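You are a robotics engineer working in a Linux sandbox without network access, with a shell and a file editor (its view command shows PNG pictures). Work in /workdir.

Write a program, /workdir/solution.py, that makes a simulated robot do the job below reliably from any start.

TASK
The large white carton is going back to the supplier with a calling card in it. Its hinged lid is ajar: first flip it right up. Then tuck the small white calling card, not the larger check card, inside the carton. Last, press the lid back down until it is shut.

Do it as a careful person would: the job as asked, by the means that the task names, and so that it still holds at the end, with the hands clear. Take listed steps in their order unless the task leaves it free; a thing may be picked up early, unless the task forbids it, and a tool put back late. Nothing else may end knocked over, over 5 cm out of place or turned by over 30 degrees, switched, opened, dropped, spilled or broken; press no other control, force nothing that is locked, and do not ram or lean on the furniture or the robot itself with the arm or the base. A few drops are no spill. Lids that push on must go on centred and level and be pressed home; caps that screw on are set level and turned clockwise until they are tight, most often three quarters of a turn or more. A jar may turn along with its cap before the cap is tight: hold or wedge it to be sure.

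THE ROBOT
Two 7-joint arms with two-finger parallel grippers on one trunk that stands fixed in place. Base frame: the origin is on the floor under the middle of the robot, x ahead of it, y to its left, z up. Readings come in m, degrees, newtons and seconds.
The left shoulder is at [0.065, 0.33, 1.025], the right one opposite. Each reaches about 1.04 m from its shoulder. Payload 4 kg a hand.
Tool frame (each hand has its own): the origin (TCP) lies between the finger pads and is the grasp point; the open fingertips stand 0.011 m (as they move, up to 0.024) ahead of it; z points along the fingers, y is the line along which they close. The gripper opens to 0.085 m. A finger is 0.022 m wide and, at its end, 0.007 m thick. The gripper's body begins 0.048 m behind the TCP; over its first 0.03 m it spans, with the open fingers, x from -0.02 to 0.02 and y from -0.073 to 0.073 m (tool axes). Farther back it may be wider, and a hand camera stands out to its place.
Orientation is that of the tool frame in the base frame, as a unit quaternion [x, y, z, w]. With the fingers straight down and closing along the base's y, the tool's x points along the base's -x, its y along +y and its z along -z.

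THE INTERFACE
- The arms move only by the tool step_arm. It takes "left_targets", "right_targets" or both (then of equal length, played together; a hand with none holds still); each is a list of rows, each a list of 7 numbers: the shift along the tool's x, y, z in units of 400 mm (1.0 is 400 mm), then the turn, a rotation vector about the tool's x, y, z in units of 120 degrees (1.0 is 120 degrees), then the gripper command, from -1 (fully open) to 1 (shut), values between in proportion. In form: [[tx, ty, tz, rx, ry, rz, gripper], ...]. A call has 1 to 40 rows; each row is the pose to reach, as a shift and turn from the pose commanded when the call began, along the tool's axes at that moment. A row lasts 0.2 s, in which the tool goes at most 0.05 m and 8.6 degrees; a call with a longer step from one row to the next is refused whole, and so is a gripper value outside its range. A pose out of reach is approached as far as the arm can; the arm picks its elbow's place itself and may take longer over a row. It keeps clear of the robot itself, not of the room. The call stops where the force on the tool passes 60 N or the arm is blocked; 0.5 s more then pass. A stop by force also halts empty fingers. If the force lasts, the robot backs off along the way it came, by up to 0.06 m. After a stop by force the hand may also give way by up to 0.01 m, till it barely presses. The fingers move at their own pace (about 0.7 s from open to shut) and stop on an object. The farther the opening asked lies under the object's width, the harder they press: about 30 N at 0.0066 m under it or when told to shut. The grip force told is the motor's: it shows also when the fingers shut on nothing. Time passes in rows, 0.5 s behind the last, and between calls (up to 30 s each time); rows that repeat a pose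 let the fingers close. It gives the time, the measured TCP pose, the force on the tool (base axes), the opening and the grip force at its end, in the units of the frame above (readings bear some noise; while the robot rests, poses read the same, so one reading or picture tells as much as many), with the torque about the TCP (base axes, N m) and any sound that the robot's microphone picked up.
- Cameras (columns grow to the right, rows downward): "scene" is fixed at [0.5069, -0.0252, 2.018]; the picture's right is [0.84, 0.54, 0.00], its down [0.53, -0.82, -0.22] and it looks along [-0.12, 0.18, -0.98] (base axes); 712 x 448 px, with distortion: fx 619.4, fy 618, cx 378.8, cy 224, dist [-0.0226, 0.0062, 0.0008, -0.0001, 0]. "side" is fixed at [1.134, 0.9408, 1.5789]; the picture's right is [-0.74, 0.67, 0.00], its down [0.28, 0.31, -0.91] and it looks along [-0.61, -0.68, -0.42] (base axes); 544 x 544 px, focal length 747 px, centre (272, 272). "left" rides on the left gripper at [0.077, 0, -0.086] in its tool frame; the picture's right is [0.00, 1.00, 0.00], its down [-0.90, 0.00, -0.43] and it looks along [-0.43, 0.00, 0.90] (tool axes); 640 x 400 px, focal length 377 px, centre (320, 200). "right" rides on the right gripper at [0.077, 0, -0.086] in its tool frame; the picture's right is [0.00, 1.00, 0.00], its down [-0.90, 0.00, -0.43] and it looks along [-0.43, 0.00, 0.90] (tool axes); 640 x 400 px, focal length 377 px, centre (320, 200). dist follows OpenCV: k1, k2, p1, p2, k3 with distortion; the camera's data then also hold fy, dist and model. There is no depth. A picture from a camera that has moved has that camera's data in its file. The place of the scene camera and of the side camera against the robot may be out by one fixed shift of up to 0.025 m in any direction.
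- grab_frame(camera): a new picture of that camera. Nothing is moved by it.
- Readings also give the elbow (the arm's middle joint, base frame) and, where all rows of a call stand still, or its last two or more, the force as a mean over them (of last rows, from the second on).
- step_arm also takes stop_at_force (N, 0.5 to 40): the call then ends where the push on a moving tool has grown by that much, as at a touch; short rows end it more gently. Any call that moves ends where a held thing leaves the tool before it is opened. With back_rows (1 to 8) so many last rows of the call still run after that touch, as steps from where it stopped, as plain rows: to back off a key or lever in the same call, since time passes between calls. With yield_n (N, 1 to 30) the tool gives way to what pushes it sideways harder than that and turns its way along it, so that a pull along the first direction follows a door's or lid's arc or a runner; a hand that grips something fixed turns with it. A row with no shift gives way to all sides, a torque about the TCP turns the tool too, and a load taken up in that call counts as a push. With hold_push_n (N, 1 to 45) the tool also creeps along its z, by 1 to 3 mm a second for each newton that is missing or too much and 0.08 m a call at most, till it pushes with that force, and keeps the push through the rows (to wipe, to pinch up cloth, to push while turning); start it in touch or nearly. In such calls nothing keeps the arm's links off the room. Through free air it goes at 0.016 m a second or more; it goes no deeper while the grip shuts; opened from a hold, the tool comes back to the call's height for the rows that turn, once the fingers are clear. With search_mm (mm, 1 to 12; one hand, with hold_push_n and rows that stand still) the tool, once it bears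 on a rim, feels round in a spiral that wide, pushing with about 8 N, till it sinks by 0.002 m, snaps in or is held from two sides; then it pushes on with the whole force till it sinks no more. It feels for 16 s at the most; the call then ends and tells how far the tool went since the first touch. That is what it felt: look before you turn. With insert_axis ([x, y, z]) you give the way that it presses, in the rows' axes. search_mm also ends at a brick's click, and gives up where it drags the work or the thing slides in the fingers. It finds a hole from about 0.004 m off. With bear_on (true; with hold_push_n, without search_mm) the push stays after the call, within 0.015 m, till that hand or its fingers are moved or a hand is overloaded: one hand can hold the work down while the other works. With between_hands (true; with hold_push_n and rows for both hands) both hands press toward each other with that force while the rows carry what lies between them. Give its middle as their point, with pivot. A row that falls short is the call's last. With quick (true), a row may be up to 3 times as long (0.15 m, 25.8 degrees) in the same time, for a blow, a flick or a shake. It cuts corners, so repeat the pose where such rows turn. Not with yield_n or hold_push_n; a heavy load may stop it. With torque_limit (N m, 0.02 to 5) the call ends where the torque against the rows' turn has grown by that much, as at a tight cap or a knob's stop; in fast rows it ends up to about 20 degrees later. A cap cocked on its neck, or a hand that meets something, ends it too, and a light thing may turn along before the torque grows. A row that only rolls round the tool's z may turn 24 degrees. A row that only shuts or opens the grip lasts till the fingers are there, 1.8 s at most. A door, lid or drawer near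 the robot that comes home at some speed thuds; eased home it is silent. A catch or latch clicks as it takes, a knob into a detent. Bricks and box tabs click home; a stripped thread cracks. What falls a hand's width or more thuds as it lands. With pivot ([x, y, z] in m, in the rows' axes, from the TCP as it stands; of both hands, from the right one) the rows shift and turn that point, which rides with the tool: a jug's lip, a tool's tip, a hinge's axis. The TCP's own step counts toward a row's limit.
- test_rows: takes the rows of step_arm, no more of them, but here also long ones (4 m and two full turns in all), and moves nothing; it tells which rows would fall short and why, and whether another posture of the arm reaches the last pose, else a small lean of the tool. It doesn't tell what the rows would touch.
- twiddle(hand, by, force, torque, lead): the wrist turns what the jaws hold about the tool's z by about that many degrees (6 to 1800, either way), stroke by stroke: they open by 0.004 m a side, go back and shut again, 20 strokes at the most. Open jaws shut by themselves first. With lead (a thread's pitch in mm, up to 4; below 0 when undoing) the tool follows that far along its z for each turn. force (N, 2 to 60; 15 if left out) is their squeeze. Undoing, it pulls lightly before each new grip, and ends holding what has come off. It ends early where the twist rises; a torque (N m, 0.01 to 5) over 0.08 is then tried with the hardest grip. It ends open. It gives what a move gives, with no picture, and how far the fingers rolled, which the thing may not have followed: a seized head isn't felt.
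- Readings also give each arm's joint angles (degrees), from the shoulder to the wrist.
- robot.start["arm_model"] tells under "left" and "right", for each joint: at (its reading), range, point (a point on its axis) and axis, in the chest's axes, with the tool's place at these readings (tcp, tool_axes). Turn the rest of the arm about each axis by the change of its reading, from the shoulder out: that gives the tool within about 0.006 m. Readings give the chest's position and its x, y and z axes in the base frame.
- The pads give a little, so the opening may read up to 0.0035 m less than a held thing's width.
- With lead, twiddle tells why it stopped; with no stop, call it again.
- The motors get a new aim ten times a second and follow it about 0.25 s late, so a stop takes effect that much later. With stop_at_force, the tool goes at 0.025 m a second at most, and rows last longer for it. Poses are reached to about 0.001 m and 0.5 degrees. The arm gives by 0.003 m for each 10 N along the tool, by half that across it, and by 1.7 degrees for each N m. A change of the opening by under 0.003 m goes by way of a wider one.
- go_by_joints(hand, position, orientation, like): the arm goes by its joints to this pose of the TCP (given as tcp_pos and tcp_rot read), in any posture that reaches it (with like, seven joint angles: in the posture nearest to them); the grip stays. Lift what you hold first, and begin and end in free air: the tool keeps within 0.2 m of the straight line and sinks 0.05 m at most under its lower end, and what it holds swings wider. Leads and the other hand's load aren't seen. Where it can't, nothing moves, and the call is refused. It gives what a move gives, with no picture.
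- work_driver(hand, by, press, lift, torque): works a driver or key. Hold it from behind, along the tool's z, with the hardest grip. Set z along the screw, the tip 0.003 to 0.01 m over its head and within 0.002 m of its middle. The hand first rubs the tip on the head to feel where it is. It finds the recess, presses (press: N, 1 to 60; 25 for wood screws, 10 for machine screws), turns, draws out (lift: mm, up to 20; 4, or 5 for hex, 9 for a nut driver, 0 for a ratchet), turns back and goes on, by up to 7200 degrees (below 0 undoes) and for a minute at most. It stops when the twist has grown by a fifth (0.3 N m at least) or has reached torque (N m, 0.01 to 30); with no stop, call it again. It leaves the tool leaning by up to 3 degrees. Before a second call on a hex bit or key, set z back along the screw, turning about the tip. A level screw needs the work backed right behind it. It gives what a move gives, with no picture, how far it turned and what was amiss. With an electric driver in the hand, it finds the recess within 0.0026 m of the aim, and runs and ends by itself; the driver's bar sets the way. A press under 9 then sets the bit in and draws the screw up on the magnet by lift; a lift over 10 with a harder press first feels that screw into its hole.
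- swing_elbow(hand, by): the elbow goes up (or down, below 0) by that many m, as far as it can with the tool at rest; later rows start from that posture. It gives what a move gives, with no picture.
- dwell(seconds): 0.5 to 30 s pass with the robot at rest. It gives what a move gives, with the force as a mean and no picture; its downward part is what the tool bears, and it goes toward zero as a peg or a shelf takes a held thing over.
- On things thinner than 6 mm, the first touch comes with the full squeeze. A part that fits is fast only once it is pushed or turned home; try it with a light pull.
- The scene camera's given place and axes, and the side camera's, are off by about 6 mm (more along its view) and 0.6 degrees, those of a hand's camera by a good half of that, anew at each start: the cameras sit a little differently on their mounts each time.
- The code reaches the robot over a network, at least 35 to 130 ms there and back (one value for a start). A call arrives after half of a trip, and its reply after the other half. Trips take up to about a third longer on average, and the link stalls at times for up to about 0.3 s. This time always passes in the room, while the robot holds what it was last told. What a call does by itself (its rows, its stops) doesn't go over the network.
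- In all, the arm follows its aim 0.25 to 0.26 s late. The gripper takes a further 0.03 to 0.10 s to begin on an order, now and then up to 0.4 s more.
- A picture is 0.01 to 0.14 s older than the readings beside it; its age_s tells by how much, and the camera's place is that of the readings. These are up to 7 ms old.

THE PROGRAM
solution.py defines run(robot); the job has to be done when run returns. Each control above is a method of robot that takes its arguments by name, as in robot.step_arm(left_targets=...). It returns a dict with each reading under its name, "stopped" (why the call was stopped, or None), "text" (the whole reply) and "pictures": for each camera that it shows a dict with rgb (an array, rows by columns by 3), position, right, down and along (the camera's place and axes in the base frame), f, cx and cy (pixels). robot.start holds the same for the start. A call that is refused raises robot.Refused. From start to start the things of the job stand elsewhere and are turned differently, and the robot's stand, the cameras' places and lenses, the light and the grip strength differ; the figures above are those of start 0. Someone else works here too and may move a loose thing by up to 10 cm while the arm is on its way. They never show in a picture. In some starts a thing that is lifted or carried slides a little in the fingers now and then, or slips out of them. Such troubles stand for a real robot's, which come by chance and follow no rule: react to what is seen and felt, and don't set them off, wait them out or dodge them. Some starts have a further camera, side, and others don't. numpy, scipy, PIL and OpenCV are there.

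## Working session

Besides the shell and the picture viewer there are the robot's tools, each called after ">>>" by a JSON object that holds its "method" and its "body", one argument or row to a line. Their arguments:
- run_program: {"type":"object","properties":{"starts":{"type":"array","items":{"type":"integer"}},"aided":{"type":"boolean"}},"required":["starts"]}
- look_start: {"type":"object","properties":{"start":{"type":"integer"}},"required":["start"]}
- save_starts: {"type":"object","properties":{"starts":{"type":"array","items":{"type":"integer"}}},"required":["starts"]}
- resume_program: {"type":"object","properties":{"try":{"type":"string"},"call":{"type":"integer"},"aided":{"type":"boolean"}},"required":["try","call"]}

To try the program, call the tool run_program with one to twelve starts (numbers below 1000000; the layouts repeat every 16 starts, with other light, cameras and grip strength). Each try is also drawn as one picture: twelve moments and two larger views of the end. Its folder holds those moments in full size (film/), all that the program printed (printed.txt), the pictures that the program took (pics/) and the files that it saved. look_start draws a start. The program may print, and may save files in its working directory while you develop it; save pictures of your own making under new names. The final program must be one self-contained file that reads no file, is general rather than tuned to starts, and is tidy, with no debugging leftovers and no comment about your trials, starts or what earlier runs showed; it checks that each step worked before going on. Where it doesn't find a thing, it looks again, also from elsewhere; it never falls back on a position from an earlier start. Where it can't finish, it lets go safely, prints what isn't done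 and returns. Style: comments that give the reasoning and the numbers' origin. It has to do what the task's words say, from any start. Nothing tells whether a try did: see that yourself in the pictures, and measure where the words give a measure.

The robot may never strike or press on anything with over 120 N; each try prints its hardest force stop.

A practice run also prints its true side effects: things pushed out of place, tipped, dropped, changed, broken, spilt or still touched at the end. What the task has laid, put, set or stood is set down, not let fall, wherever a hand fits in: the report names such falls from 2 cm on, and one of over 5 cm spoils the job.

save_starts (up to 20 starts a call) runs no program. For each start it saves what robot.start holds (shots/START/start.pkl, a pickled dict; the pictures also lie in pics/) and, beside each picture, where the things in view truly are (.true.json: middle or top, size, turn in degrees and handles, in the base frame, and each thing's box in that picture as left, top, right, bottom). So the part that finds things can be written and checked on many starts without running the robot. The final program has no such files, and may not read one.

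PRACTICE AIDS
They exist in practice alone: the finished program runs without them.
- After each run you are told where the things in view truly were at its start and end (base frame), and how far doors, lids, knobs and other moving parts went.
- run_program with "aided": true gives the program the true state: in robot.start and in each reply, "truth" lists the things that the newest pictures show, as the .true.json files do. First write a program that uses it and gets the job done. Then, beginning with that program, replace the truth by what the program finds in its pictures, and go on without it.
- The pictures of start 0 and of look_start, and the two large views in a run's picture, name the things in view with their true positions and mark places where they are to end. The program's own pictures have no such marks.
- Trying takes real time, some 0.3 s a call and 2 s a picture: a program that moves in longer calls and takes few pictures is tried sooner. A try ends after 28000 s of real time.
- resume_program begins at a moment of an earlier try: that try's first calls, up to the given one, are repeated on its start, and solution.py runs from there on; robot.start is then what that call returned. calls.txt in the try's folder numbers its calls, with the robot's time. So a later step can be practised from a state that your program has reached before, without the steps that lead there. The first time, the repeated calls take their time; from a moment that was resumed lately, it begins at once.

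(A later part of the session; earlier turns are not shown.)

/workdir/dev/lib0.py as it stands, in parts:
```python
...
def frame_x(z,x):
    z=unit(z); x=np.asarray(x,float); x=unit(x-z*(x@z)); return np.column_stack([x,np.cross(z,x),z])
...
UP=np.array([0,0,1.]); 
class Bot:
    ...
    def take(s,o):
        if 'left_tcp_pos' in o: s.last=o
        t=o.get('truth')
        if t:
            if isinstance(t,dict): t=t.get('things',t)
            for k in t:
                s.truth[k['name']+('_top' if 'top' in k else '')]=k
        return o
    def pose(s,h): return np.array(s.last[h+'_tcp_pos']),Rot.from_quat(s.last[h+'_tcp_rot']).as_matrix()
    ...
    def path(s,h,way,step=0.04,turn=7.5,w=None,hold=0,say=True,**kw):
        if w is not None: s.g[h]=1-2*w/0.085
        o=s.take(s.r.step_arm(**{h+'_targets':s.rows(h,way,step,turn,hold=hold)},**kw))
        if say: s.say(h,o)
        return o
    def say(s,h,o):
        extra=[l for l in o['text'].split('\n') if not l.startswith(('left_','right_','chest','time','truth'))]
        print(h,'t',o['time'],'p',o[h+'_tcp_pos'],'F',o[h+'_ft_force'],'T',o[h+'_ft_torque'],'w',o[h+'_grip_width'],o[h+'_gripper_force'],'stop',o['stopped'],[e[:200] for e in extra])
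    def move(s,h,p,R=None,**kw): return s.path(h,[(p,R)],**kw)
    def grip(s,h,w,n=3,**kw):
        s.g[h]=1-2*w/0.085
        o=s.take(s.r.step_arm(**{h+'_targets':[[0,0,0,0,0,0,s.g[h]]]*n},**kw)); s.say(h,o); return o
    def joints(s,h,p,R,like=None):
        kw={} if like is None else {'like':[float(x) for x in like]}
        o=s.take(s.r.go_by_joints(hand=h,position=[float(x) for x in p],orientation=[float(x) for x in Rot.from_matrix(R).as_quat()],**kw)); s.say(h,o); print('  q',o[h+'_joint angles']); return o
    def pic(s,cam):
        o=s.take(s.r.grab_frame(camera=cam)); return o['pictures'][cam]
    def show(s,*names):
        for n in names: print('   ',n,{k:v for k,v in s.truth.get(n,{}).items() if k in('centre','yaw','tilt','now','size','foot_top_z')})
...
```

```bash
cd /workdir; cat >> dev/lib0.py <<'E'
def skew(a): return np.array([[0,-a[2],a[1]],[a[2],0,-a[0]],[-a[1],a[0],0]])
class Kin:
    def __init__(s,start,h):
        m=start['arm_model'][h]; c=np.array(start['chest position']); A=np.array(start['chest axes']).T
        s.at=np.radians(m['at']); s.lim=np.radians(m['range'])
        s.pt=np.array(m['point'])@A.T+c; s.ax=np.array(m['axis'])@A.T; s.ax/=np.linalg.norm(s.ax,axis=1)[:,None]
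        s.tcp=A@m['tcp']+c; s.R=A@np.array(m['tool_axes']).T
        s.K=[skew(a) for a in s.ax]; s.K2=[k@k for k in s.K]
    def fk(s,q):
        R=np.eye(3); t=np.zeros(3); P=np.zeros((7,3)); A=np.zeros((7,3))
        for i in range(7):
            P[i]=R@s.pt[i]+t; A[i]=R@s.ax[i]; d=q[i]-s.at[i]
            R=R@(np.eye(3)+math.sin(d)*s.K[i]+(1-math.cos(d))*s.K2[i]); t=P[i]-R@s.pt[i]
        return R@s.tcp+t,R@s.R,P,A
    def ik(s,p,R,q,iters=60,centre=0.15):
        q=np.array(q,float); mid=s.lim.mean(1); half=(s.lim[:,1]-s.lim[:,0])/2
        for it in range(iters):
            t,T,P,A=s.fk(q)
            e=np.r_[p-t,0.3*cv2.Rodrigues(R@T.T)[0].ravel()]
            err=np.linalg.norm(e)
            if err<5e-4 and it>=min(12,iters//2): break
            J=np.vstack([np.cross(A,t-P).T,0.3*A.T]); Ji=J.T@np.linalg.inv(J@J.T+1e-4*np.eye(6))
            u=(q-mid)/half; g=-centre*u**5*(it<iters-4)
            dq=Ji@e+g-Ji@(J@g); dq*=min(1,0.4/max(1e-9,np.abs(dq).max()))
            q=np.clip(q+dq,s.lim[:,0],s.lim[:,1])
        return q,err
    def margin(s,q): return np.degrees(np.minimum(q-s.lim[:,0],s.lim[:,1]-q).min())
    def postures(s,p,R,n=20):
        rng=np.random.default_rng(0); out=[]
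        for k in range(n):
            q0=s.at.copy() if k==0 else rng.uniform(s.lim[:,0],s.lim[:,1])*0.8
            if k%2 and k: q0[:4]=s.at[:4]
            q,e=s.ik(p,R,q0)
            if e<1e-3: out.append(q)
        return out
def goto(b,h,p,R):
    k=Kin(b.r.start,h); q0=np.radians(b.last[h+'_joint angles'])
    qs=k.postures(p,R)
    def sc(q):
        P=k.fk(q)[2]
        return min(k.margin(q),30)-0.03*np.degrees(np.abs(q-q0)).sum()-300*max(0,1.15-P[3,2])
    q=max(qs,key=sc); print('like',np.degrees(q).round())
    return b.joints(h,p,R,np.degrees(q))
E
cat > t.py <<'E'
exec(open('dev/lib0.py').read())
import time
st=pickle.load(open('shots/7/start.pkl','rb'))
k=Kin(st,'right'); print(np.degrees(k.at), k.fk(k.at)[:2])
t=time.time()
for yaw in range(0,360,45):
    R=frame_x(-UP,[np.cos(np.radians(yaw)),np.sin(np.radians(yaw)),0])
    qs=k.postures(np.array([0.596,-0.194,0.95]),R)
    qs.sort(key=lambda q:-k.margin(q))
    print(yaw,len(qs),[(np.degrees(q).round(),round(k.margin(q)),k.fk(q)[2][3].round(2)) for q in qs[:2]])
print(time.time()-t)
for s in range(16):
    st=pickle.load(open(f'shots/{s}/start.pkl','rb')); print(st['left_joint angles'],st['right_joint angles'])
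E
python3 t.py
```

```text
[ 41.62  18.81   0.14  45.48  -0.05 115.7  138.49] (array([ 0.3727, -0.051 ,  1.2497]), array([[-1.    , -0.0001,  0.    ],
       [ 0.    ,  1.    ,  0.0001],
       [ 0.    ,  0.0001, -1.    ]]))
0 14 [(array([ 10.,  38.,  -7.,  71.,   4.,  72., -17.]), 45, array([ 0.31, -0.29,  1.36])), (array([  5.,  39., -17.,  71.,  11.,  72., -22.]), 45, array([ 0.32, -0.31,  1.35]))]
45 15 [(array([16., 37.,  3., 71., -2., 72., 32.]), 45, array([ 0.31, -0.27,  1.36])), (array([16., 37.,  4., 71., -3., 72., 33.]), 45, array([ 0.31, -0.26,  1.36]))]
90 14 [(array([10., 38., -7., 71.,  5., 72., 73.]), 45, array([ 0.31, -0.29,  1.36])), (array([ 24.,  38.,  19.,  72., -12.,  72.,  84.]), 45, array([ 0.3 , -0.23,  1.36]))]
135 14 [(array([ 14.,  37.,   0.,  71.,  -0.,  71., 121.]), 46, array([ 0.31, -0.27,  1.36])), (array([ 19.,  37.,   8.,  71.,  -5.,  72., 125.]), 45, array([ 0.3 , -0.25,  1.36]))]
180 18 [(array([ -11.,   48.,  -55.,   70., -142.,  -80.,  -40.]), 33, array([ 0.36, -0.4 ,  1.31])), (array([ 41.,  45.,  55.,  73., 144., -80.,  11.]), 31, array([ 0.29, -0.14,  1.32]))]
225 18 [(array([  29.,   39.,   27.,   72.,  -17.,   73., -136.]), 39, array([ 0.3 , -0.21,  1.35])), (array([  26.,   38.,   22.,   72.,  -14.,   73., -139.]), 36, array([ 0.3 , -0.22,  1.35]))]
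270 14 [(array([  12.,   37.,   -3.,   71.,    2.,   71., -105.]), 46, array([ 0.31, -0.28,  1.36])), (array([   7.,   38.,  -14.,   71.,    9.,   72., -110.]), 45, array([ 0.32, -0.3 ,  1.36]))]
315 12 [(array([  8.,  38., -12.,  71.,   8.,  72., -65.]), 45, array([ 0.32, -0.3 ,  1.36])), (array([ 22.,  37.,  15.,  72.,  -9.,  72., -52.]), 45, array([ 0.3 , -0.24,  1.36]))]
0.49616336822509766
[85.9, -17.2, 57.1, 74.4, 15.9, 114.3, 156.6] [104.3, -27.7, 70.1, 92.9, 26.1, 96.5, 146.7]
[42.5, -1.8, 16.0, 70.5, 0.5, 111.2, 153.7] [38.2, 15.9, -2.1, 49.7, 0.6, 114.4, 140.0]
[-42.8, -7.3, -27.5, 69.9, -3.7, 116.5, -166.1] [-70.3, 25.2, -101.7, 89.8, 24.8, 95.1, 149.8]
[76.3, -13.5, 38.7, 77.2, 9.1, 113.2, 145.3] [39.7, 16.0, 0.1, 49.5, 0.0, 114.5, 140.4]
[28.6, 4.0, -1.9, 64.6, 0.1, 111.4, 149.6] [35.5, 12.6, -2.3, 54.2, 0.5, 113.2, 142.5]
[20.2, 5.3, -12.7, 63.3, 1.3, 111.5, 147.6] [28.3, 5.7, -3.9, 62.7, 0.4, 111.6, 148.0]
[-72.2, 20.0, -110.3, 70.2, 20.8, 115.4, 150.0] [40.9, 17.8, 0.1, 47.0, 0.0, 115.2, 139.2]
[87.2, -10.7, 49.2, 74.5, 8.7, 112.3, 144.7] [41.6, 18.8, 0.1, 45.5, -0.1, 115.7, 138.5]
[34.2, 13.3, -4.9, 53.4, 1.2, 113.4, 141.5] [42.5, -1.3, 15.8, 70.1, 0.4, 111.2, 153.5]
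[-98.0, -19.5, -55.3, 73.5, -17.9, 116.7, -144.0] [104.3, -27.7, 70.1, 92.9, 26.1, 96.5, 146.7]
[54.3, -9.8, 25.8, 76.5, 4.6, 112.3, 152.8] [37.7, 13.9, -0.6, 52.5, 0.1, 113.6, 141.8]
[31.2, 1.3, 3.2, 67.5, -0.1, 111.3, 152.1] [35.4, 12.8, -2.7, 53.9, 0.6, 113.3, 142.2]
[32.5, 10.7, -4.3, 56.6, 0.9, 112.6, 143.6] [31.9, 10.4, -4.8, 57.1, 0.9, 112.6, 143.8]
[32.9, 14.4, -8.2, 52.0, 2.2, 113.7, 140.0] [27.1, 0.7, -0.3, 68.1, 0.0, 111.2, 152.6]
[-57.7, -13.3, -27.2, 78.0, -6.6, 113.7, -151.6] [-70.3, 25.2, -101.7, 89.8, 24.8, 95.1, 149.8]
[35.2, 0.1, 8.1, 68.6, 0.0, 111.2, 152.9] [30.8, 10.6, -6.4, 56.9, 1.3, 112.6, 143.4]
```

```bash
cd /workdir; cat > dev/e1.py <<'E'
def run(robot):
    b=Bot(robot)
    c=b.truth['calling card']; p=np.array(c['centre']); yaw=np.radians(c['yaw'])
    ax=np.array([np.cos(yaw),np.sin(yaw),0])
    if ax[0]<0: ax=-ax
    R=frame_x(-UP,ax)
    goto(b,'right',p+[0,0,0.12],R)
    b.move('right',p+[0,0,0.035],R,w=0.056)
    b.move('right',p+[0,0,0.030],R)
    b.move('right',p+[0,0,0.0],R,stop_at_force=3,step=0.002)
    b.pic('right')
    b.grip('right',0.056,n=4,hold_push_n=4)
    b.grip('right',0.046,n=4,hold_push_n=4)
    b.grip('right',0.040,n=4,hold_push_n=4)
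    b.pic('right');b.show('calling card')
    b.grip('right',0.035,n=4,hold_push_n=4)
    b.pic('right');b.show('calling card')
    b.grip('right',0.025,n=4,hold_push_n=4)
    b.pic('right');b.show('calling card')
    b.move('right',b.pose('right')[0]+[0,0,0.04],R,step=0.01)
    b.pic('right');b.pic('side');b.show('calling card')
E
cat dev/lib0.py dev/e1.py > solution.py
```

```text
(no output)
```

>>> {"method": "run_program", "body": {
  "starts": [7],
  "aided": true
}}

```text
start 7: the program ran to its end; ended at 20 s after 16 calls; force stops 0; side effects: none; picture: runs/003_start7/film.png
truly, at the start (base frame, m): large white carton lid middle [0.515, 0.134, 1.059], turned to 19.1 degrees (shut 0.0, open 150.0); calling card middle [0.596, -0.194, 0.93], turned -112.0 degrees; large white carton middle [0.516, 0.135, 0.985], turned 135.0 degrees
truly, at the end (base frame, m): large white carton lid middle [0.515, 0.134, 1.059], turned to 19.1 degrees (shut 0.0, open 150.0); calling card middle [0.599, -0.195, 0.93], turned -112.0 degrees; ash grey dummy cheese middle [0.72, -0.106, 0.947], turned -90.0 degrees; round dummy cheese middle [0.76, -0.236, 0.954], turned -90.0 degrees; pass tray middle [0.75, -0.281, 0.955], turned -90.0 degrees; top right drawer middle [0.579, -0.395, 0.798], slid to 0.0 (shut 0.0, open 0.38); undersized dummy cheese middle [0.75, -0.481, 0.947], turned -90.0 degrees; large white carton middle [0.516, 0.135, 0.985], turned 135.0 degrees; wire rack middle [0.785, 0.099, 0.936], turned -89.0 degrees; reject tray middle [0.75, -0.521, 0.955], turned -90.0 degrees; round dummy cheese middle [0.735, 0.169, 0.963], turned -90.0 degrees; second right drawer middle [0.579, -0.395, 0.649], slid to 0.0 (shut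 0.0, open 0.38)
truly, parts that move: large white carton lid turns from 0 (shut) to 150 (open) degrees: 19.1 at the start, 19.1 to 19.1 on the way, 19.1 at the end; top right drawer slides from 0 (shut) to 380 (open) mm: 0 at the start, 0 to 0 on the way, 0 at the end; second right drawer slides from 0 (shut) to 380 (open) mm: 0 at the start, 0 to 0 on the way, 0 at the end
 [-0.02, 0.02, -0.01] w 0.0853 0.2 stop None []
  q [19.9, 34.8, 12.5, 57.6, -7.3, 88.5, 58.6]
right t 6.1 p [0.5955, -0.1927, 0.9657] F [0.2, 0.1, 0.8] T [0.0, 0.02, 0.03] w 0.0567 0.1 stop None ["right joints allow a turn about the tool's z of: [260.0, -150.0]"]
right t 6.9 p [0.5965, -0.1935, 0.9603] F [1.0, -0.2, -0.5] T [0.02, 0.0, 0.01] w 0.0567 0.0 stop None ["right joints allow a turn about the tool's z of: [270.0, -150.0]"]
right t 9.0 p [0.5959, -0.1954, 0.9497] F [0.5, -0.1, 0.8] T [-0.06, -0.05, 0.01] w 0.0567 0.0 stop stopped in row 8 (right hand): the force on the tool changed by as much as was asked; the commanded pose now lies on the row's line, as far along as the tool got ["right joints allow a turn about the tool's z of: [270.0, -150.0]", "stopped in row 8 (right hand): the force on the tool changed by as much as was asked; the commanded pose now lies on the row's line, as far along as the tool got"]
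right t 10.5 p [0.596, -0.1954, 0.9497] F [-0.8, 0.0, 4.0] T [-0.02, 0.05, -0.01] w 0.0567 0.6 stop None ["right joints allow a turn about the tool's z of: [270.0, -150.0]"]
right t 12.1 p [0.5953, -0.1948, 0.9515] F [-0.9, 0.6, 3.0] T [-0.02, 0.07, -0.03] w 0.047 1.4 stop None ["right joints allow a turn about the tool's z of: [270.0, -150.0]"]
right t 13.7 p [0.596, -0.195, 0.9525] F [0.0, 0.9, 3.7] T [0.01, 0.14, -0.02] w 0.0403 0.1 stop None ["right joints allow a turn about the tool's z of: [270.0, -150.0]"]
    calling card {'centre': [0.595, -0.194, 0.93], 'size': [0.06, 0.04, 0.0], 'yaw': -112.0, 'tilt': 0, 'foot_top_z': [0.93, 0.93]}
right t 16.0 p [0.5956, -0.1947, 0.9533] F [0.6, 0.6, 3.2] T [-0.01, -0.03, 0.0] w 0.0351 0.2 stop None ["right joints allow a turn about the tool's z of: [270.0, -150.0]"]
    calling card {'centre': [0.599, -0.195, 0.93], 'size': [0.06, 0.04, 0.0], 'yaw': -112.0, 'tilt': 0, 'foot_top_z': [0.93, 0.93]}
right t 17.7 p [0.5956, -0.1947, 0.954] F [0.5, -0.6, 4.2] T [0.0, -0.01, -0.03] w 0.0251 0.9 stop None ["right joints allow a turn about the tool's z of: [270.0, -150.0]"]
    calling card {'centre': [0.599, -0.195, 0.93], 'size': [0.06, 0.04, 0.0], 'yaw': -112.0, 'tilt': 0, 'foot_top_z': [0.93, 0.93]}
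right t 19.3 p [0.5963, -0.1952, 0.9914] F [-0.3, -0.4, 0.1] T [-0.01, 0.01, 0.02] w 0.025 0.1 stop None ["right joints allow a turn about the tool's z of: [260.0, -150.0]"]
    calling card {'centre': [0.599, -0.195, 0.93], 'size': [0.06, 0.04, 0.0], 'yaw': -112.0, 'tilt': 0, 'foot_top_z': [0.93, 0.93]}
```

```bash
cd /workdir; ls runs/003_start7 runs/003_start7/*/; cat runs/003_start7/calls.txt; cat > mp.py <<'E'
import sys,cv2,numpy as np,glob
# mp.py cols width files...
cols=int(sys.argv[1]); W=int(sys.argv[2]); ims=[]
for f in sys.argv[3:]:
    im=cv2.imread(f); H=int(W*0.625); k=min(W/im.shape[1],H/im.shape[0])
    im=cv2.resize(im,None,fx=k,fy=k,interpolation=cv2.INTER_AREA if k<1 else cv2.INTER_CUBIC)
    c=np.zeros((H,W,3),np.uint8); c[:im.shape[0],:im.shape[1]]=im[:H,:W]
    cv2.putText(c,f.split('/')[-1][:-4],(3,14),0,0.5,(0,255,255),1); ims.append(c)
while len(ims)%cols: ims.append(np.zeros_like(ims[0]))
cv2.imwrite('v/m.png',np.vstack([np.hstack(ims[i:i+cols]) for i in range(0,len(ims),cols)]))
E
python3 mp.py 3 640 $(ls runs/003_start7/pics/*.png | grep -v 000_)
```

```text
runs/003_start7:
calls.txt
film
film.png
pics
printed.txt
solution.py

runs/003_start7/film/:
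00_0s.png
01_0s.png
02_6s.png
03_6s.png
04_6s.png
05_12s.png
06_12s.png
07_18s.png
08_18s.png
09_18s.png
10_20s.png
11_20s.png

runs/003_start7/pics/:
000_left.json
000_left.png
000_right.json
000_right.png
000_scene.json
000_scene.png
000_side.json
000_side.png
006_right.json
006_right.png
011_right.json
011_right.png
013_right.json
013_right.png
016_right.json
016_right.png
018_right.json
018_right.png
019_side.json
019_side.png
1 4.9 s go_by_joints
2 6.1 s step_arm
3 6.9 s step_arm
4 9.0 s step_arm
5 9.1 s grab_frame
6 10.5 s step_arm
7 12.1 s step_arm
8 13.7 s step_arm
9 13.8 s grab_frame
10 16.0 s step_arm
11 16.1 s grab_frame
12 17.7 s step_arm
13 17.7 s grab_frame
14 19.3 s step_arm
15 19.4 s grab_frame
16 19.5 s grab_frame
```

View /workdir/v/m.png

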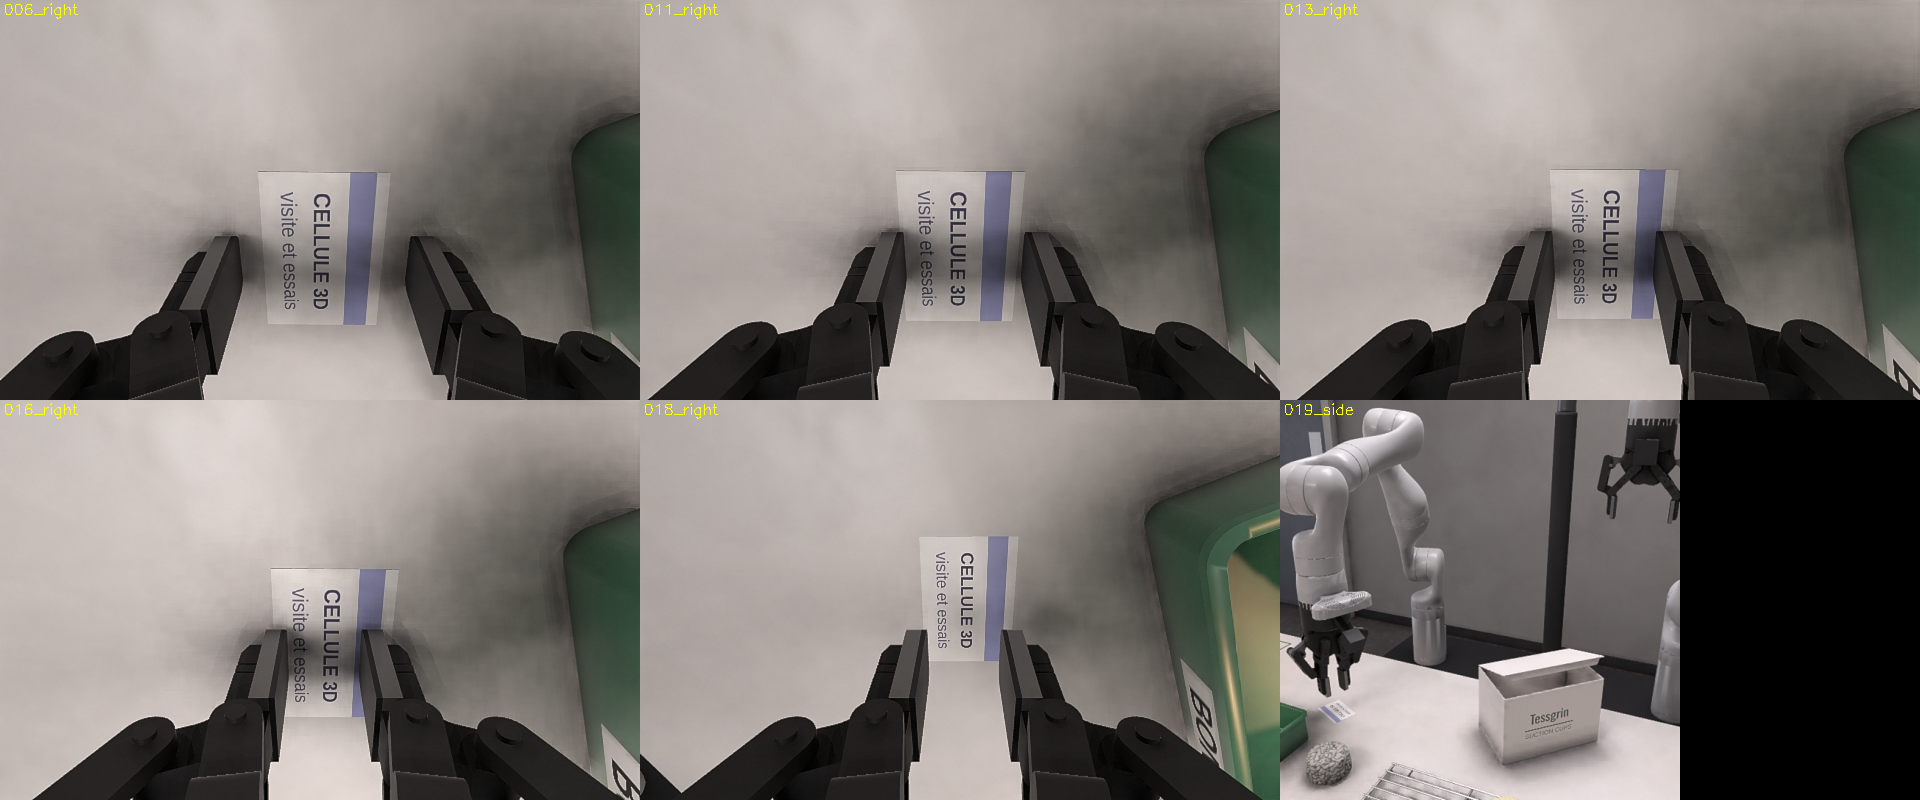

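```bash
cd /workdir; sed -i "s/    extra=\[l for l in o\['text'\].split('\\\\n') if not l.startswith(('left_','right_','chest','time','truth'))\]/    extra=[l for l in o['text'].split('\\\\n') if not l.startswith(('left_','right_','chest','time','truth','stopped')) and 'joints allow' not in l]/; s/'stop',o\['stopped'\]/'stop',(o['stopped'] or '')[:90]/" dev/lib0.py; grep -n "extra" dev/lib0.py; cat > dev/e1.py <<'E'
def run(robot):
    b=Bot(robot)
    for push in (10,20,35):
        c=b.truth['calling card']; p=np.array(c['centre']); yaw=np.radians(c['yaw'])
        ax=np.array([np.cos(yaw),np.sin(yaw),0])
        if ax[0]<0: ax=-ax
        R=frame_x(-UP,ax)
        if push==10: goto(b,'right',p+[0,0,0.12],R)
        b.move('right',p+[0,0,0.035],R,w=0.050)
        b.move('right',p+[0,0,0.028],R)
        b.move('right',p+[0,0,0.0],R,stop_at_force=3,step=0.002)
        b.grip('right',0.050,n=6,hold_push_n=push)
        b.grip('right',0.033,n=6,hold_push_n=push)
        b.pic('right');b.show('calling card')
        b.move('right',b.pose('right')[0]+[0,0,0.04],R,step=0.01)
        b.pic('right');b.show('calling card')
        if b.truth['calling card']['centre'][2]>0.94: break
    b.pic('side')
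E
cat dev/lib0.py dev/e1.py > solution.py
```

```text
46:        extra=[l for l in o['text'].split('\n') if not l.startswith(('left_','right_','chest','time','truth','stopped')) and 'joints allow' not in l]
47:        print(h,'t',o['time'],'p',o[h+'_tcp_pos'],'F',o[h+'_ft_force'],'T',o[h+'_ft_torque'],'w',o[h+'_grip_width'],o[h+'_gripper_force'],'stop',(o['stopped'] or '')[:90],[e[:200] for e in extra])
```

>>> {"method": "run_program", "body": {
  "starts": [7],
  "aided": true
}}

```text
start 7: the program ran to its end; ended at 33 s after 26 calls; force stops 0; side effects: none; picture: runs/004_start7/film.png
truly, at the start (base frame, m): large white carton lid middle [0.515, 0.134, 1.059], turned to 19.1 degrees (shut 0.0, open 150.0); calling card middle [0.596, -0.194, 0.93], turned -112.0 degrees; large white carton middle [0.516, 0.135, 0.985], turned 135.0 degrees
truly, at the end (base frame, m): large white carton lid middle [0.515, 0.134, 1.059], turned to 19.1 degrees (shut 0.0, open 150.0); calling card middle [0.594, -0.194, 0.93], turned -112.0 degrees; ash grey dummy cheese middle [0.72, -0.106, 0.947], turned -90.0 degrees; round dummy cheese middle [0.76, -0.236, 0.954], turned -90.0 degrees; pass tray middle [0.75, -0.281, 0.955], turned -90.0 degrees; top right drawer middle [0.579, -0.395, 0.798], slid to 0.0 (shut 0.0, open 0.38); undersized dummy cheese middle [0.75, -0.481, 0.947], turned -90.0 degrees; large white carton middle [0.516, 0.135, 0.985], turned 135.0 degrees; wire rack middle [0.785, 0.099, 0.936], turned -89.0 degrees; reject tray middle [0.75, -0.521, 0.955], turned -90.0 degrees; second right drawer middle [0.579, -0.395, 0.649], slid to 0.0 (shut 0.0, open 0.38); round dummy cheese middle [0.735, 0.169, 0.963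], turned -90.0 degrees
truly, parts that move: large white carton lid turns from 0 (shut) to 150 (open) degrees: 19.1 at the start, 19.1 to 19.1 on the way, 19.1 at the end; top right drawer slides from 0 (shut) to 380 (open) mm: 0 at the start, 0 to 0 on the way, 0 at the end; second right drawer slides from 0 (shut) to 380 (open) mm: 0 at the start, 0 to 0 on the way, 0 at the end
 0, 'foot_top_z': [0.93, 0.93]}
right t 13.7 p [0.597, -0.1961, 0.9603] F [0.0, -0.2, 0.0] T [0.03, -0.01, 0.0] w 0.0332 0.1 stop stopped in row 4 (right hand): the held thing left the tool; the commanded pose is now the []
    calling card {'centre': [0.597, -0.194, 0.93], 'size': [0.06, 0.04, 0.0], 'yaw': -112.0, 'tilt': 0, 'foot_top_z': [0.93, 0.93]}
right t 15.1 p [0.5974, -0.1936, 0.9661] F [0.3, 0.2, 0.1] T [0.04, 0.02, 0.01] w 0.0501 0.0 stop  []
right t 15.9 p [0.5962, -0.1933, 0.9569] F [-0.6, 0.8, -0.7] T [-0.06, -0.02, 0.01] w 0.0501 0.1 stop  []
right t 17.6 p [0.5965, -0.1945, 0.951] F [0.4, -0.6, 1.4] T [-0.02, -0.01, -0.02] w 0.0501 0.0 stop stopped in row 6 (right hand): the force on the tool changed by as much as was asked; the  []
right t 19.4 p [0.5972, -0.1947, 0.9503] F [-4.1, -2.1, 19.6] T [0.05, 0.36, 0.03] w 0.0516 4.9 stop  []
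right t 21.8 p [0.597, -0.1938, 0.9533] F [-6.8, -0.9, 19.8] T [-0.01, 0.22, -0.05] w 0.0339 4.9 stop  []
    calling card {'centre': [0.596, -0.194, 0.93], 'size': [0.06, 0.04, 0.0], 'yaw': -112.0, 'tilt': 0, 'foot_top_z': [0.93, 0.93]}
right t 23.2 p [0.5974, -0.1949, 0.9566] F [-0.6, -0.2, 1.4] T [0.02, -0.05, -0.02] w 0.0327 0.1 stop stopped in row 4 (right hand): the held thing left the tool; the commanded pose is now the []
    calling card {'centre': [0.596, -0.194, 0.93], 'size': [0.06, 0.04, 0.0], 'yaw': -112.0, 'tilt': 0, 'foot_top_z': [0.93, 0.93]}
right t 24.1 p [0.5955, -0.1931, 0.9652] F [0.6, -1.3, -0.3] T [-0.02, 0.01, 0.0] w 0.0507 0.1 stop  []
right t 24.9 p [0.5961, -0.1942, 0.9582] F [0.0, 0.3, 0.3] T [-0.04, -0.01, -0.01] w 0.051 0.1 stop  []
right t 26.8 p [0.5958, -0.1955, 0.9509] F [0.4, -0.3, 0.7] T [0.03, 0.04, 0.05] w 0.051 0.1 stop stopped in row 6 (right hand): the force on the tool changed by as much as was asked; the  []
right t 29.1 p [0.596, -0.1956, 0.9505] F [-7.2, -2.4, 35.9] T [-0.04, 0.71, 0.03] w 0.0518 9.8 stop  []
right t 31.4 p [0.5939, -0.1941, 0.953] F [-10.8, -0.7, 35.2] T [-0.17, 0.55, -0.12] w 0.0354 10.7 stop  []
    calling card {'centre': [0.594, -0.193, 0.93], 'size': [0.06, 0.04, 0.0], 'yaw': -112.0, 'tilt': 0, 'foot_top_z': [0.93, 0.93]}
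right t 33.1 p [0.5952, -0.1955, 0.958] F [0.0, 0.4, -0.4] T [-0.02, 0.02, 0.01] w 0.0334 0.1 stop stopped in row 5 (right hand): the held thing left the tool; the commanded pose is now the []
    calling card {'centre': [0.594, -0.194, 0.93], 'size': [0.06, 0.04, 0.0], 'yaw': -112.0, 'tilt': 0, 'foot_top_z': [0.93, 0.93]}
```

```bash
cd /workdir; head -12 runs/004_start7/printed.txt | cut -c1-220; python3 mp.py 3 640 $(ls runs/004_start7/pics/*right.png | grep -v 000_)
```

```text
like [20. 35. 13. 58. -7. 88. 59.]
right t 4.9 p [0.5964, -0.1939, 1.05] F [0.4, 0.1, 0.3] T [-0.02, 0.02, -0.01] w 0.0853 0.2 stop  []
  q [19.5, 34.4, 11.3, 58.2, -6.5, 87.7, 58.1]
right t 6.1 p [0.595, -0.1928, 0.9661] F [0.1, 0.1, 1.0] T [0.01, 0.01, 0.03] w 0.0507 0.1 stop  []
right t 6.9 p [0.5966, -0.1952, 0.9575] F [0.9, -0.1, -0.3] T [0.01, -0.01, 0.01] w 0.0507 0.0 stop  []
right t 8.6 p [0.5967, -0.1956, 0.951] F [0.4, 0.0, 1.0] T [-0.06, -0.05, 0.01] w 0.0507 0.0 stop stopped in row 6 (right hand): the force on the tool changed by as much as was asked; the  []
right t 10.4 p [0.597, -0.1957, 0.9507] F [-2.0, -0.2, 8.3] T [-0.03, 0.13, -0.03] w 0.051 1.9 stop  []
right t 12.4 p [0.5966, -0.1952, 0.9532] F [-1.9, -0.9, 10.2] T [-0.04, 0.08, 0.01] w 0.0341 3.2 stop  []
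    calling card {'centre': [0.597, -0.194, 0.93], 'size': [0.06, 0.04, 0.0], 'yaw': -112.0, 'tilt': 0, 'foot_top_z': [0.93, 0.93]}
right t 13.7 p [0.597, -0.1961, 0.9603] F [0.0, -0.2, 0.0] T [0.03, -0.01, 0.0] w 0.0332 0.1 stop stopped in row 4 (right hand): the held thing left the tool; the commanded pose is now the []
    calling card {'centre': [0.597, -0.194, 0.93], 'size': [0.06, 0.04, 0.0], 'yaw': -112.0, 'tilt': 0, 'foot_top_z': [0.93, 0.93]}
right t 15.1 p [0.5974, -0.1936, 0.9661] F [0.3, 0.2, 0.1] T [0.04, 0.02, 0.01] w 0.0501 0.0 stop  []
```

View /workdir/v/m.png

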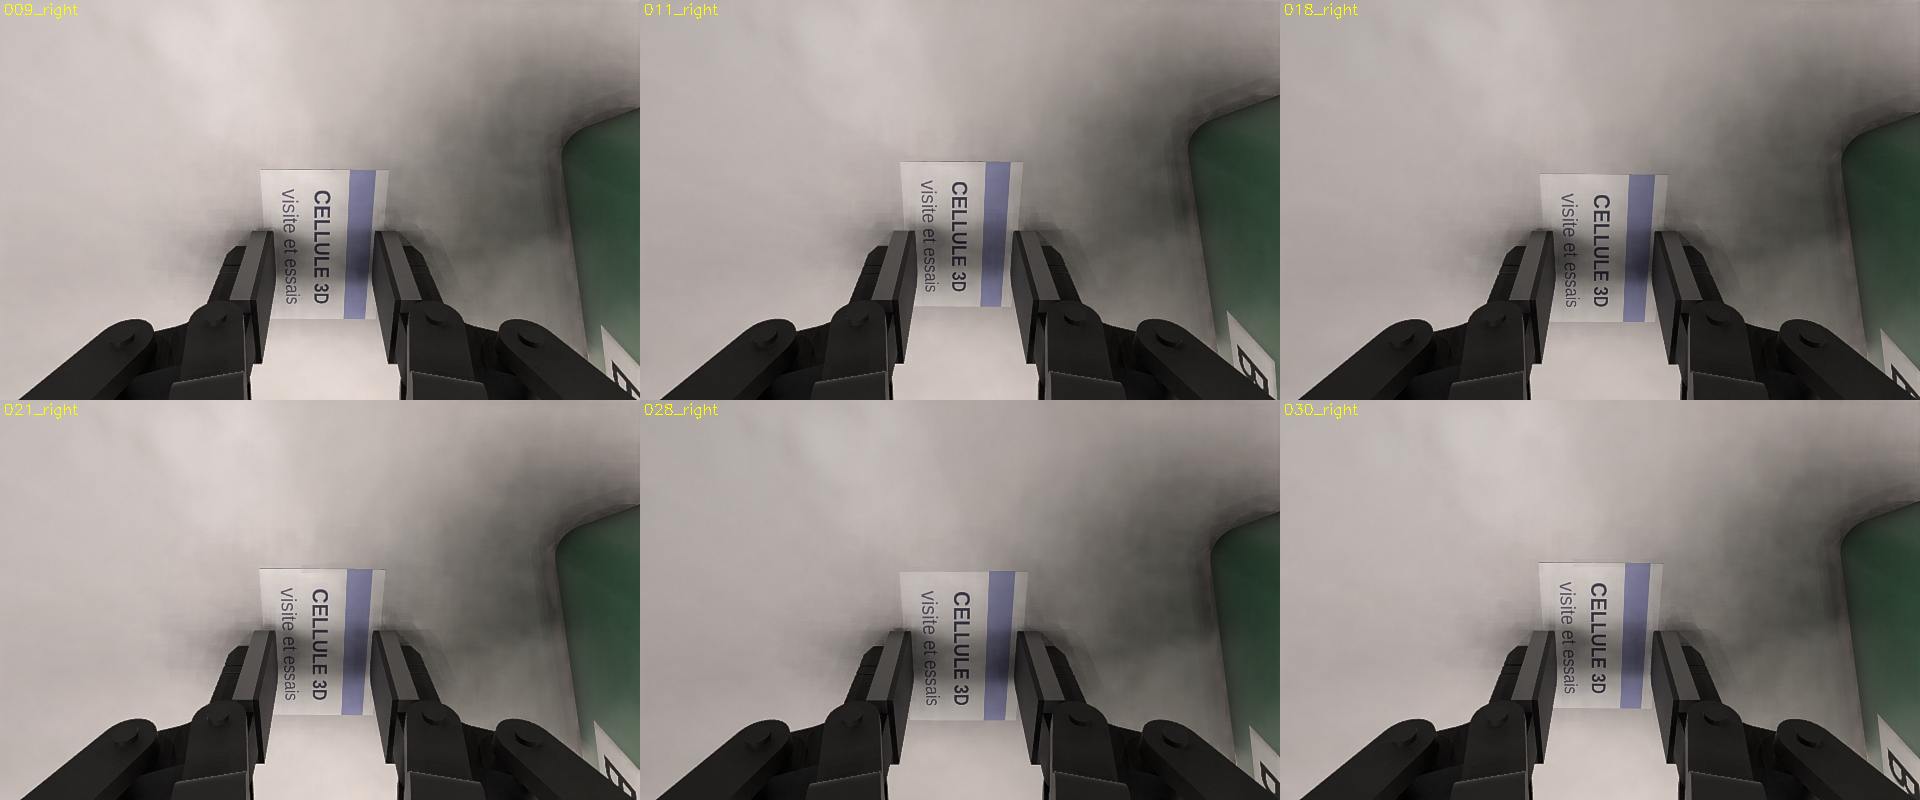

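```bash
cd /workdir; cat > dev/e2.py <<'E'
def run(robot):
    b=Bot(robot); h='left'
    c=b.truth['large white carton']; p=np.array(c['centre']); yaw=np.radians(c['yaw'])
    ex=np.array([np.cos(yaw),np.sin(yaw),0]); ey=np.cross(UP,ex)
    H=np.array(b.truth['large white carton lid']['pivot'])
    side=1; tilt=np.radians(30)
    z=-side*ex*np.cos(tilt)-UP*np.sin(tilt)
    R=frame_x(z,-ey)
    def tip(a,r=0.072,inn=0.012):
        a=np.radians(a); return H+side*ex*(0.08-inn)+r*(-ey*np.cos(a)+UP*np.sin(a))-z*0.024
    def rep():
        b.pic('side'); b.show('large white carton lid','large white carton')
    b.grip(h,0.0)
    goto(b,h,tip(8)-z*0.05+UP*0.05,R)
    b.move(h,tip(6)-z*0.04); b.pic(h)
    b.move(h,tip(6),step=0.01); b.pic(h); rep()
    b.path(h,[(tip(a),R) for a in range(10,61,5)]); rep()
    b.move(h,tip(60,inn=-0.02),step=0.01); b.take(robot.dwell(seconds=2)); rep()
    b.path(h,[(tip(6,inn=-0.02),R),(tip(6),R)],step=0.015)
    b.path(h,[(tip(a),R) for a in range(10,111,5)]); rep()
    b.path(h,[(tip(a),R) for a in range(115,141,5)]); rep();b.pic(h)
    b.path(h,[(tip(a),R) for a in range(135,89,-5)]); b.take(robot.dwell(seconds=5)); rep()
E
cat dev/lib0.py dev/e2.py > solution.py
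```

```text
(no output)
```

>>> {"method": "run_program", "body": {
  "starts": [7],
  "aided": true
}}

```text
start 7: the program ran to its end; ended at 37 s after 21 calls; force stops 0; side effects: none; picture: runs/005_start7/film.png
truly, at the start (base frame, m): large white carton lid middle [0.515, 0.134, 1.059], turned to 19.1 degrees (shut 0.0, open 150.0); calling card middle [0.596, -0.194, 0.93], turned -112.0 degrees; large white carton middle [0.516, 0.135, 0.985], turned 135.0 degrees
truly, at the end (base frame, m): large white carton lid middle [0.525, 0.123, 1.052], turned to 10.9 degrees (shut 0.0, open 150.0); calling card middle [0.596, -0.194, 0.93], turned -112.0 degrees; large white carton middle [0.525, 0.123, 0.985], turned 135.0 degrees; round dummy cheese middle [0.735, 0.169, 0.963], turned -90.0 degrees; tall white dummy cheese middle [0.71, 0.319, 0.959], turned -90.0 degrees; wire rack middle [0.785, 0.099, 0.936], turned -89.0 degrees; ash grey dummy cheese middle [0.72, -0.106, 0.947], turned -90.0 degrees; round dummy cheese middle [0.835, 0.164, 0.962], turned -60.0 degrees
truly, parts that move: large white carton lid turns from 0 (shut) to 150 (open) degrees: 19.1 at the start, 10.4 to 19.1 on the way, 10.9 at the end
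left t 1.8 p [0.297, 0.2306, 1.2498] F [-0.6, 0.0, 0.5] T [0.0, 0.05, -0.02] w 0.0001 18.1 stop  []
like [ 55. -27.  57. 128. -42.  33.  -9.]
left t 10.3 p [0.4377, 0.2442, 1.1387] F [-0.8, 0.4, -0.3] T [0.02, -0.01, -0.01] w 0.0001 18.1 stop  []
  q [54.1, -27.0, 57.2, 128.0, -42.8, 33.6, -7.3]
left t 11.3 p [0.4442, 0.2382, 1.0835] F [-1.0, 0.5, -0.4] T [0.0, -0.02, 0.0] w 0.0001 18.3 stop  []
left t 13.0 p [0.4694, 0.213, 1.0606] F [0.0, 0.7, 0.1] T [0.02, -0.04, -0.04] w 0.0001 18.3 stop  []
    large white carton lid {'centre': [0.525, 0.123, 1.051], 'now': 10.4}
    large white carton {'centre': [0.525, 0.123, 0.985], 'size': [0.16, 0.1, 0.111], 'yaw': 135.0, 'tilt': 0, 'foot_top_z': [0.93, 1.041]}
left t 15.9 p [0.4438, 0.188, 1.1144] F [-0.5, 0.4, -0.3] T [-0.04, 0.03, 0.0] w 0.0001 18.0 stop  []
    large white carton lid {'centre': [0.525, 0.123, 1.052], 'now': 10.6}
    large white carton {'centre': [0.525, 0.123, 0.985], 'size': [0.16, 0.1, 0.111], 'yaw': 135.0, 'tilt': 0, 'foot_top_z': [0.93, 1.041]}
left t 17.4 p [0.4205, 0.2109, 1.117] F [-0.2, -0.3, 0.0] T [-0.04, 0.0, 0.01] w 0.0001 17.6 stop  []
    large white carton lid {'centre': [0.525, 0.123, 1.052], 'now': 10.6}
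    large white carton {'centre': [0.525, 0.123, 0.985], 'size': [0.16, 0.1, 0.111], 'yaw': 135.0, 'tilt': 0, 'foot_top_z': [0.93, 1.041]}
left t 22.3 p [0.4694, 0.2128, 1.0611] F [0.4, -0.6, 0.5] T [0.0, 0.0, 0.02] w 0.0001 18.1 stop  []
left t 27.1 p [0.3997, 0.1454, 1.122] F [-0.1, 0.9, -0.1] T [0.03, -0.02, 0.0] w 0.0001 18.1 stop  []
    large white carton lid {'centre': [0.525, 0.123, 1.052], 'now': 10.9}
    large white carton {'centre': [0.525, 0.123, 0.985], 'size': [0.16, 0.1, 0.111], 'yaw': 135.0, 'tilt': 0, 'foot_top_z': [0.93, 1.041]}
left t 28.9 p [0.3798, 0.1246, 1.1009] F [0.1, -0.4, 0.1] T [-0.03, 0.01, 0.03] w 0.0001 17.7 stop  []
    large white carton lid {'centre': [0.525, 0.123, 1.052], 'now': 10.9}
    large white carton {'centre': [0.525, 0.123, 0.985], 'size': [0.16, 0.1, 0.111], 'yaw': 135.0, 'tilt': 0, 'foot_top_z': [0.93, 1.041]}
left t 31.7 p [0.4177, 0.1623, 1.1257] F [0.7, 0.7, 0.4] T [-0.01, 0.0, 0.01] w 0.0001 18.1 stop  []
    large white carton lid {'centre': [0.525, 0.123, 1.052], 'now': 10.9}
    large white carton {'centre': [0.525, 0.123, 0.985], 'size': [0.16, 0.1, 0.111], 'yaw': 135.0, 'tilt': 0, 'foot_top_z': [0.93, 1.041]}
```

```bash
cd /workdir; python3 mp.py 3 640 $(ls runs/005_start7/pics/*.png | grep -v 000_ | head -6)
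```

```text
(no output)
```

View /workdir/v/m.png

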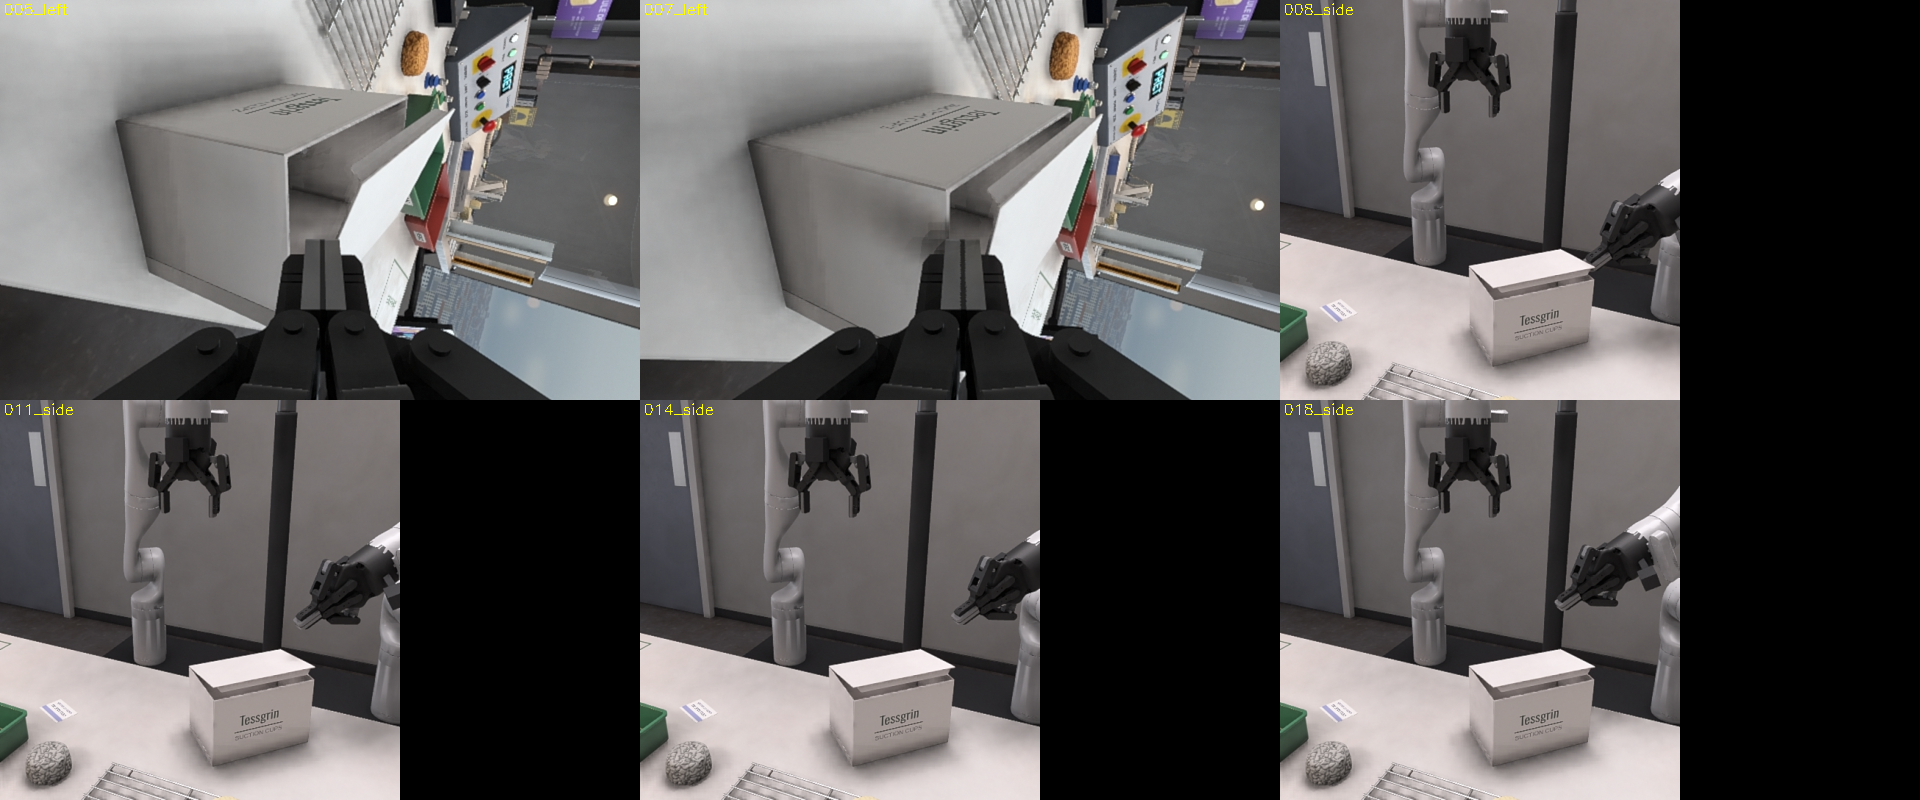

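```bash
cd /workdir; cat > dev/e2.py <<'E'
def run(robot):
    b=Bot(robot); h='left'
    c=b.truth['large white carton']; p=np.array(c['centre']); yaw=np.radians(c['yaw'])
    ex=np.array([np.cos(yaw),np.sin(yaw),0]); ey=np.cross(UP,ex)
    H=np.array(b.truth['large white carton lid']['pivot'])
    side=1; tilt=np.radians(30)
    z=-side*ex*np.cos(tilt)-UP*np.sin(tilt)
    R=frame_x(z,-ey)
    def tip(a,r=0.08,inn=0.012):
        a=np.radians(a); return H+side*ex*(0.08-inn)+r*(-ey*np.cos(a)+UP*np.sin(a))-z*0.024
    def rep():
        b.pic('side'); b.show('large white carton lid','large white carton')
    b.grip(h,0.0)
    goto(b,h,tip(8)-z*0.05+UP*0.05,R)
    b.move(h,tip(6,0.084,-0.03)); b.pic(h)
    b.move(h,tip(6,0.084),step=0.008); b.pic(h); rep()
    b.path(h,[(tip(a),R) for a in range(10,61,5)]); rep()
    b.path(h,[(tip(a),R) for a in range(55,29,-5)]); b.take(robot.dwell(seconds=10)); rep()
    b.path(h,[(tip(a),R) for a in range(35,101,5)]); rep()
    b.path(h,[(tip(a),R) for a in range(95,69,-5)]); b.take(robot.dwell(seconds=10)); rep()
    b.path(h,[(tip(a),R) for a in range(75,141,5)]); rep();b.pic(h)
    b.path(h,[(tip(a),R) for a in range(135,89,-5)]); rep(); b.take(robot.dwell(seconds=30)); rep(); b.take(robot.dwell(seconds=30)); rep()
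E
cat dev/lib0.py dev/e2.py > solution.py
```

```text
(no output)
```

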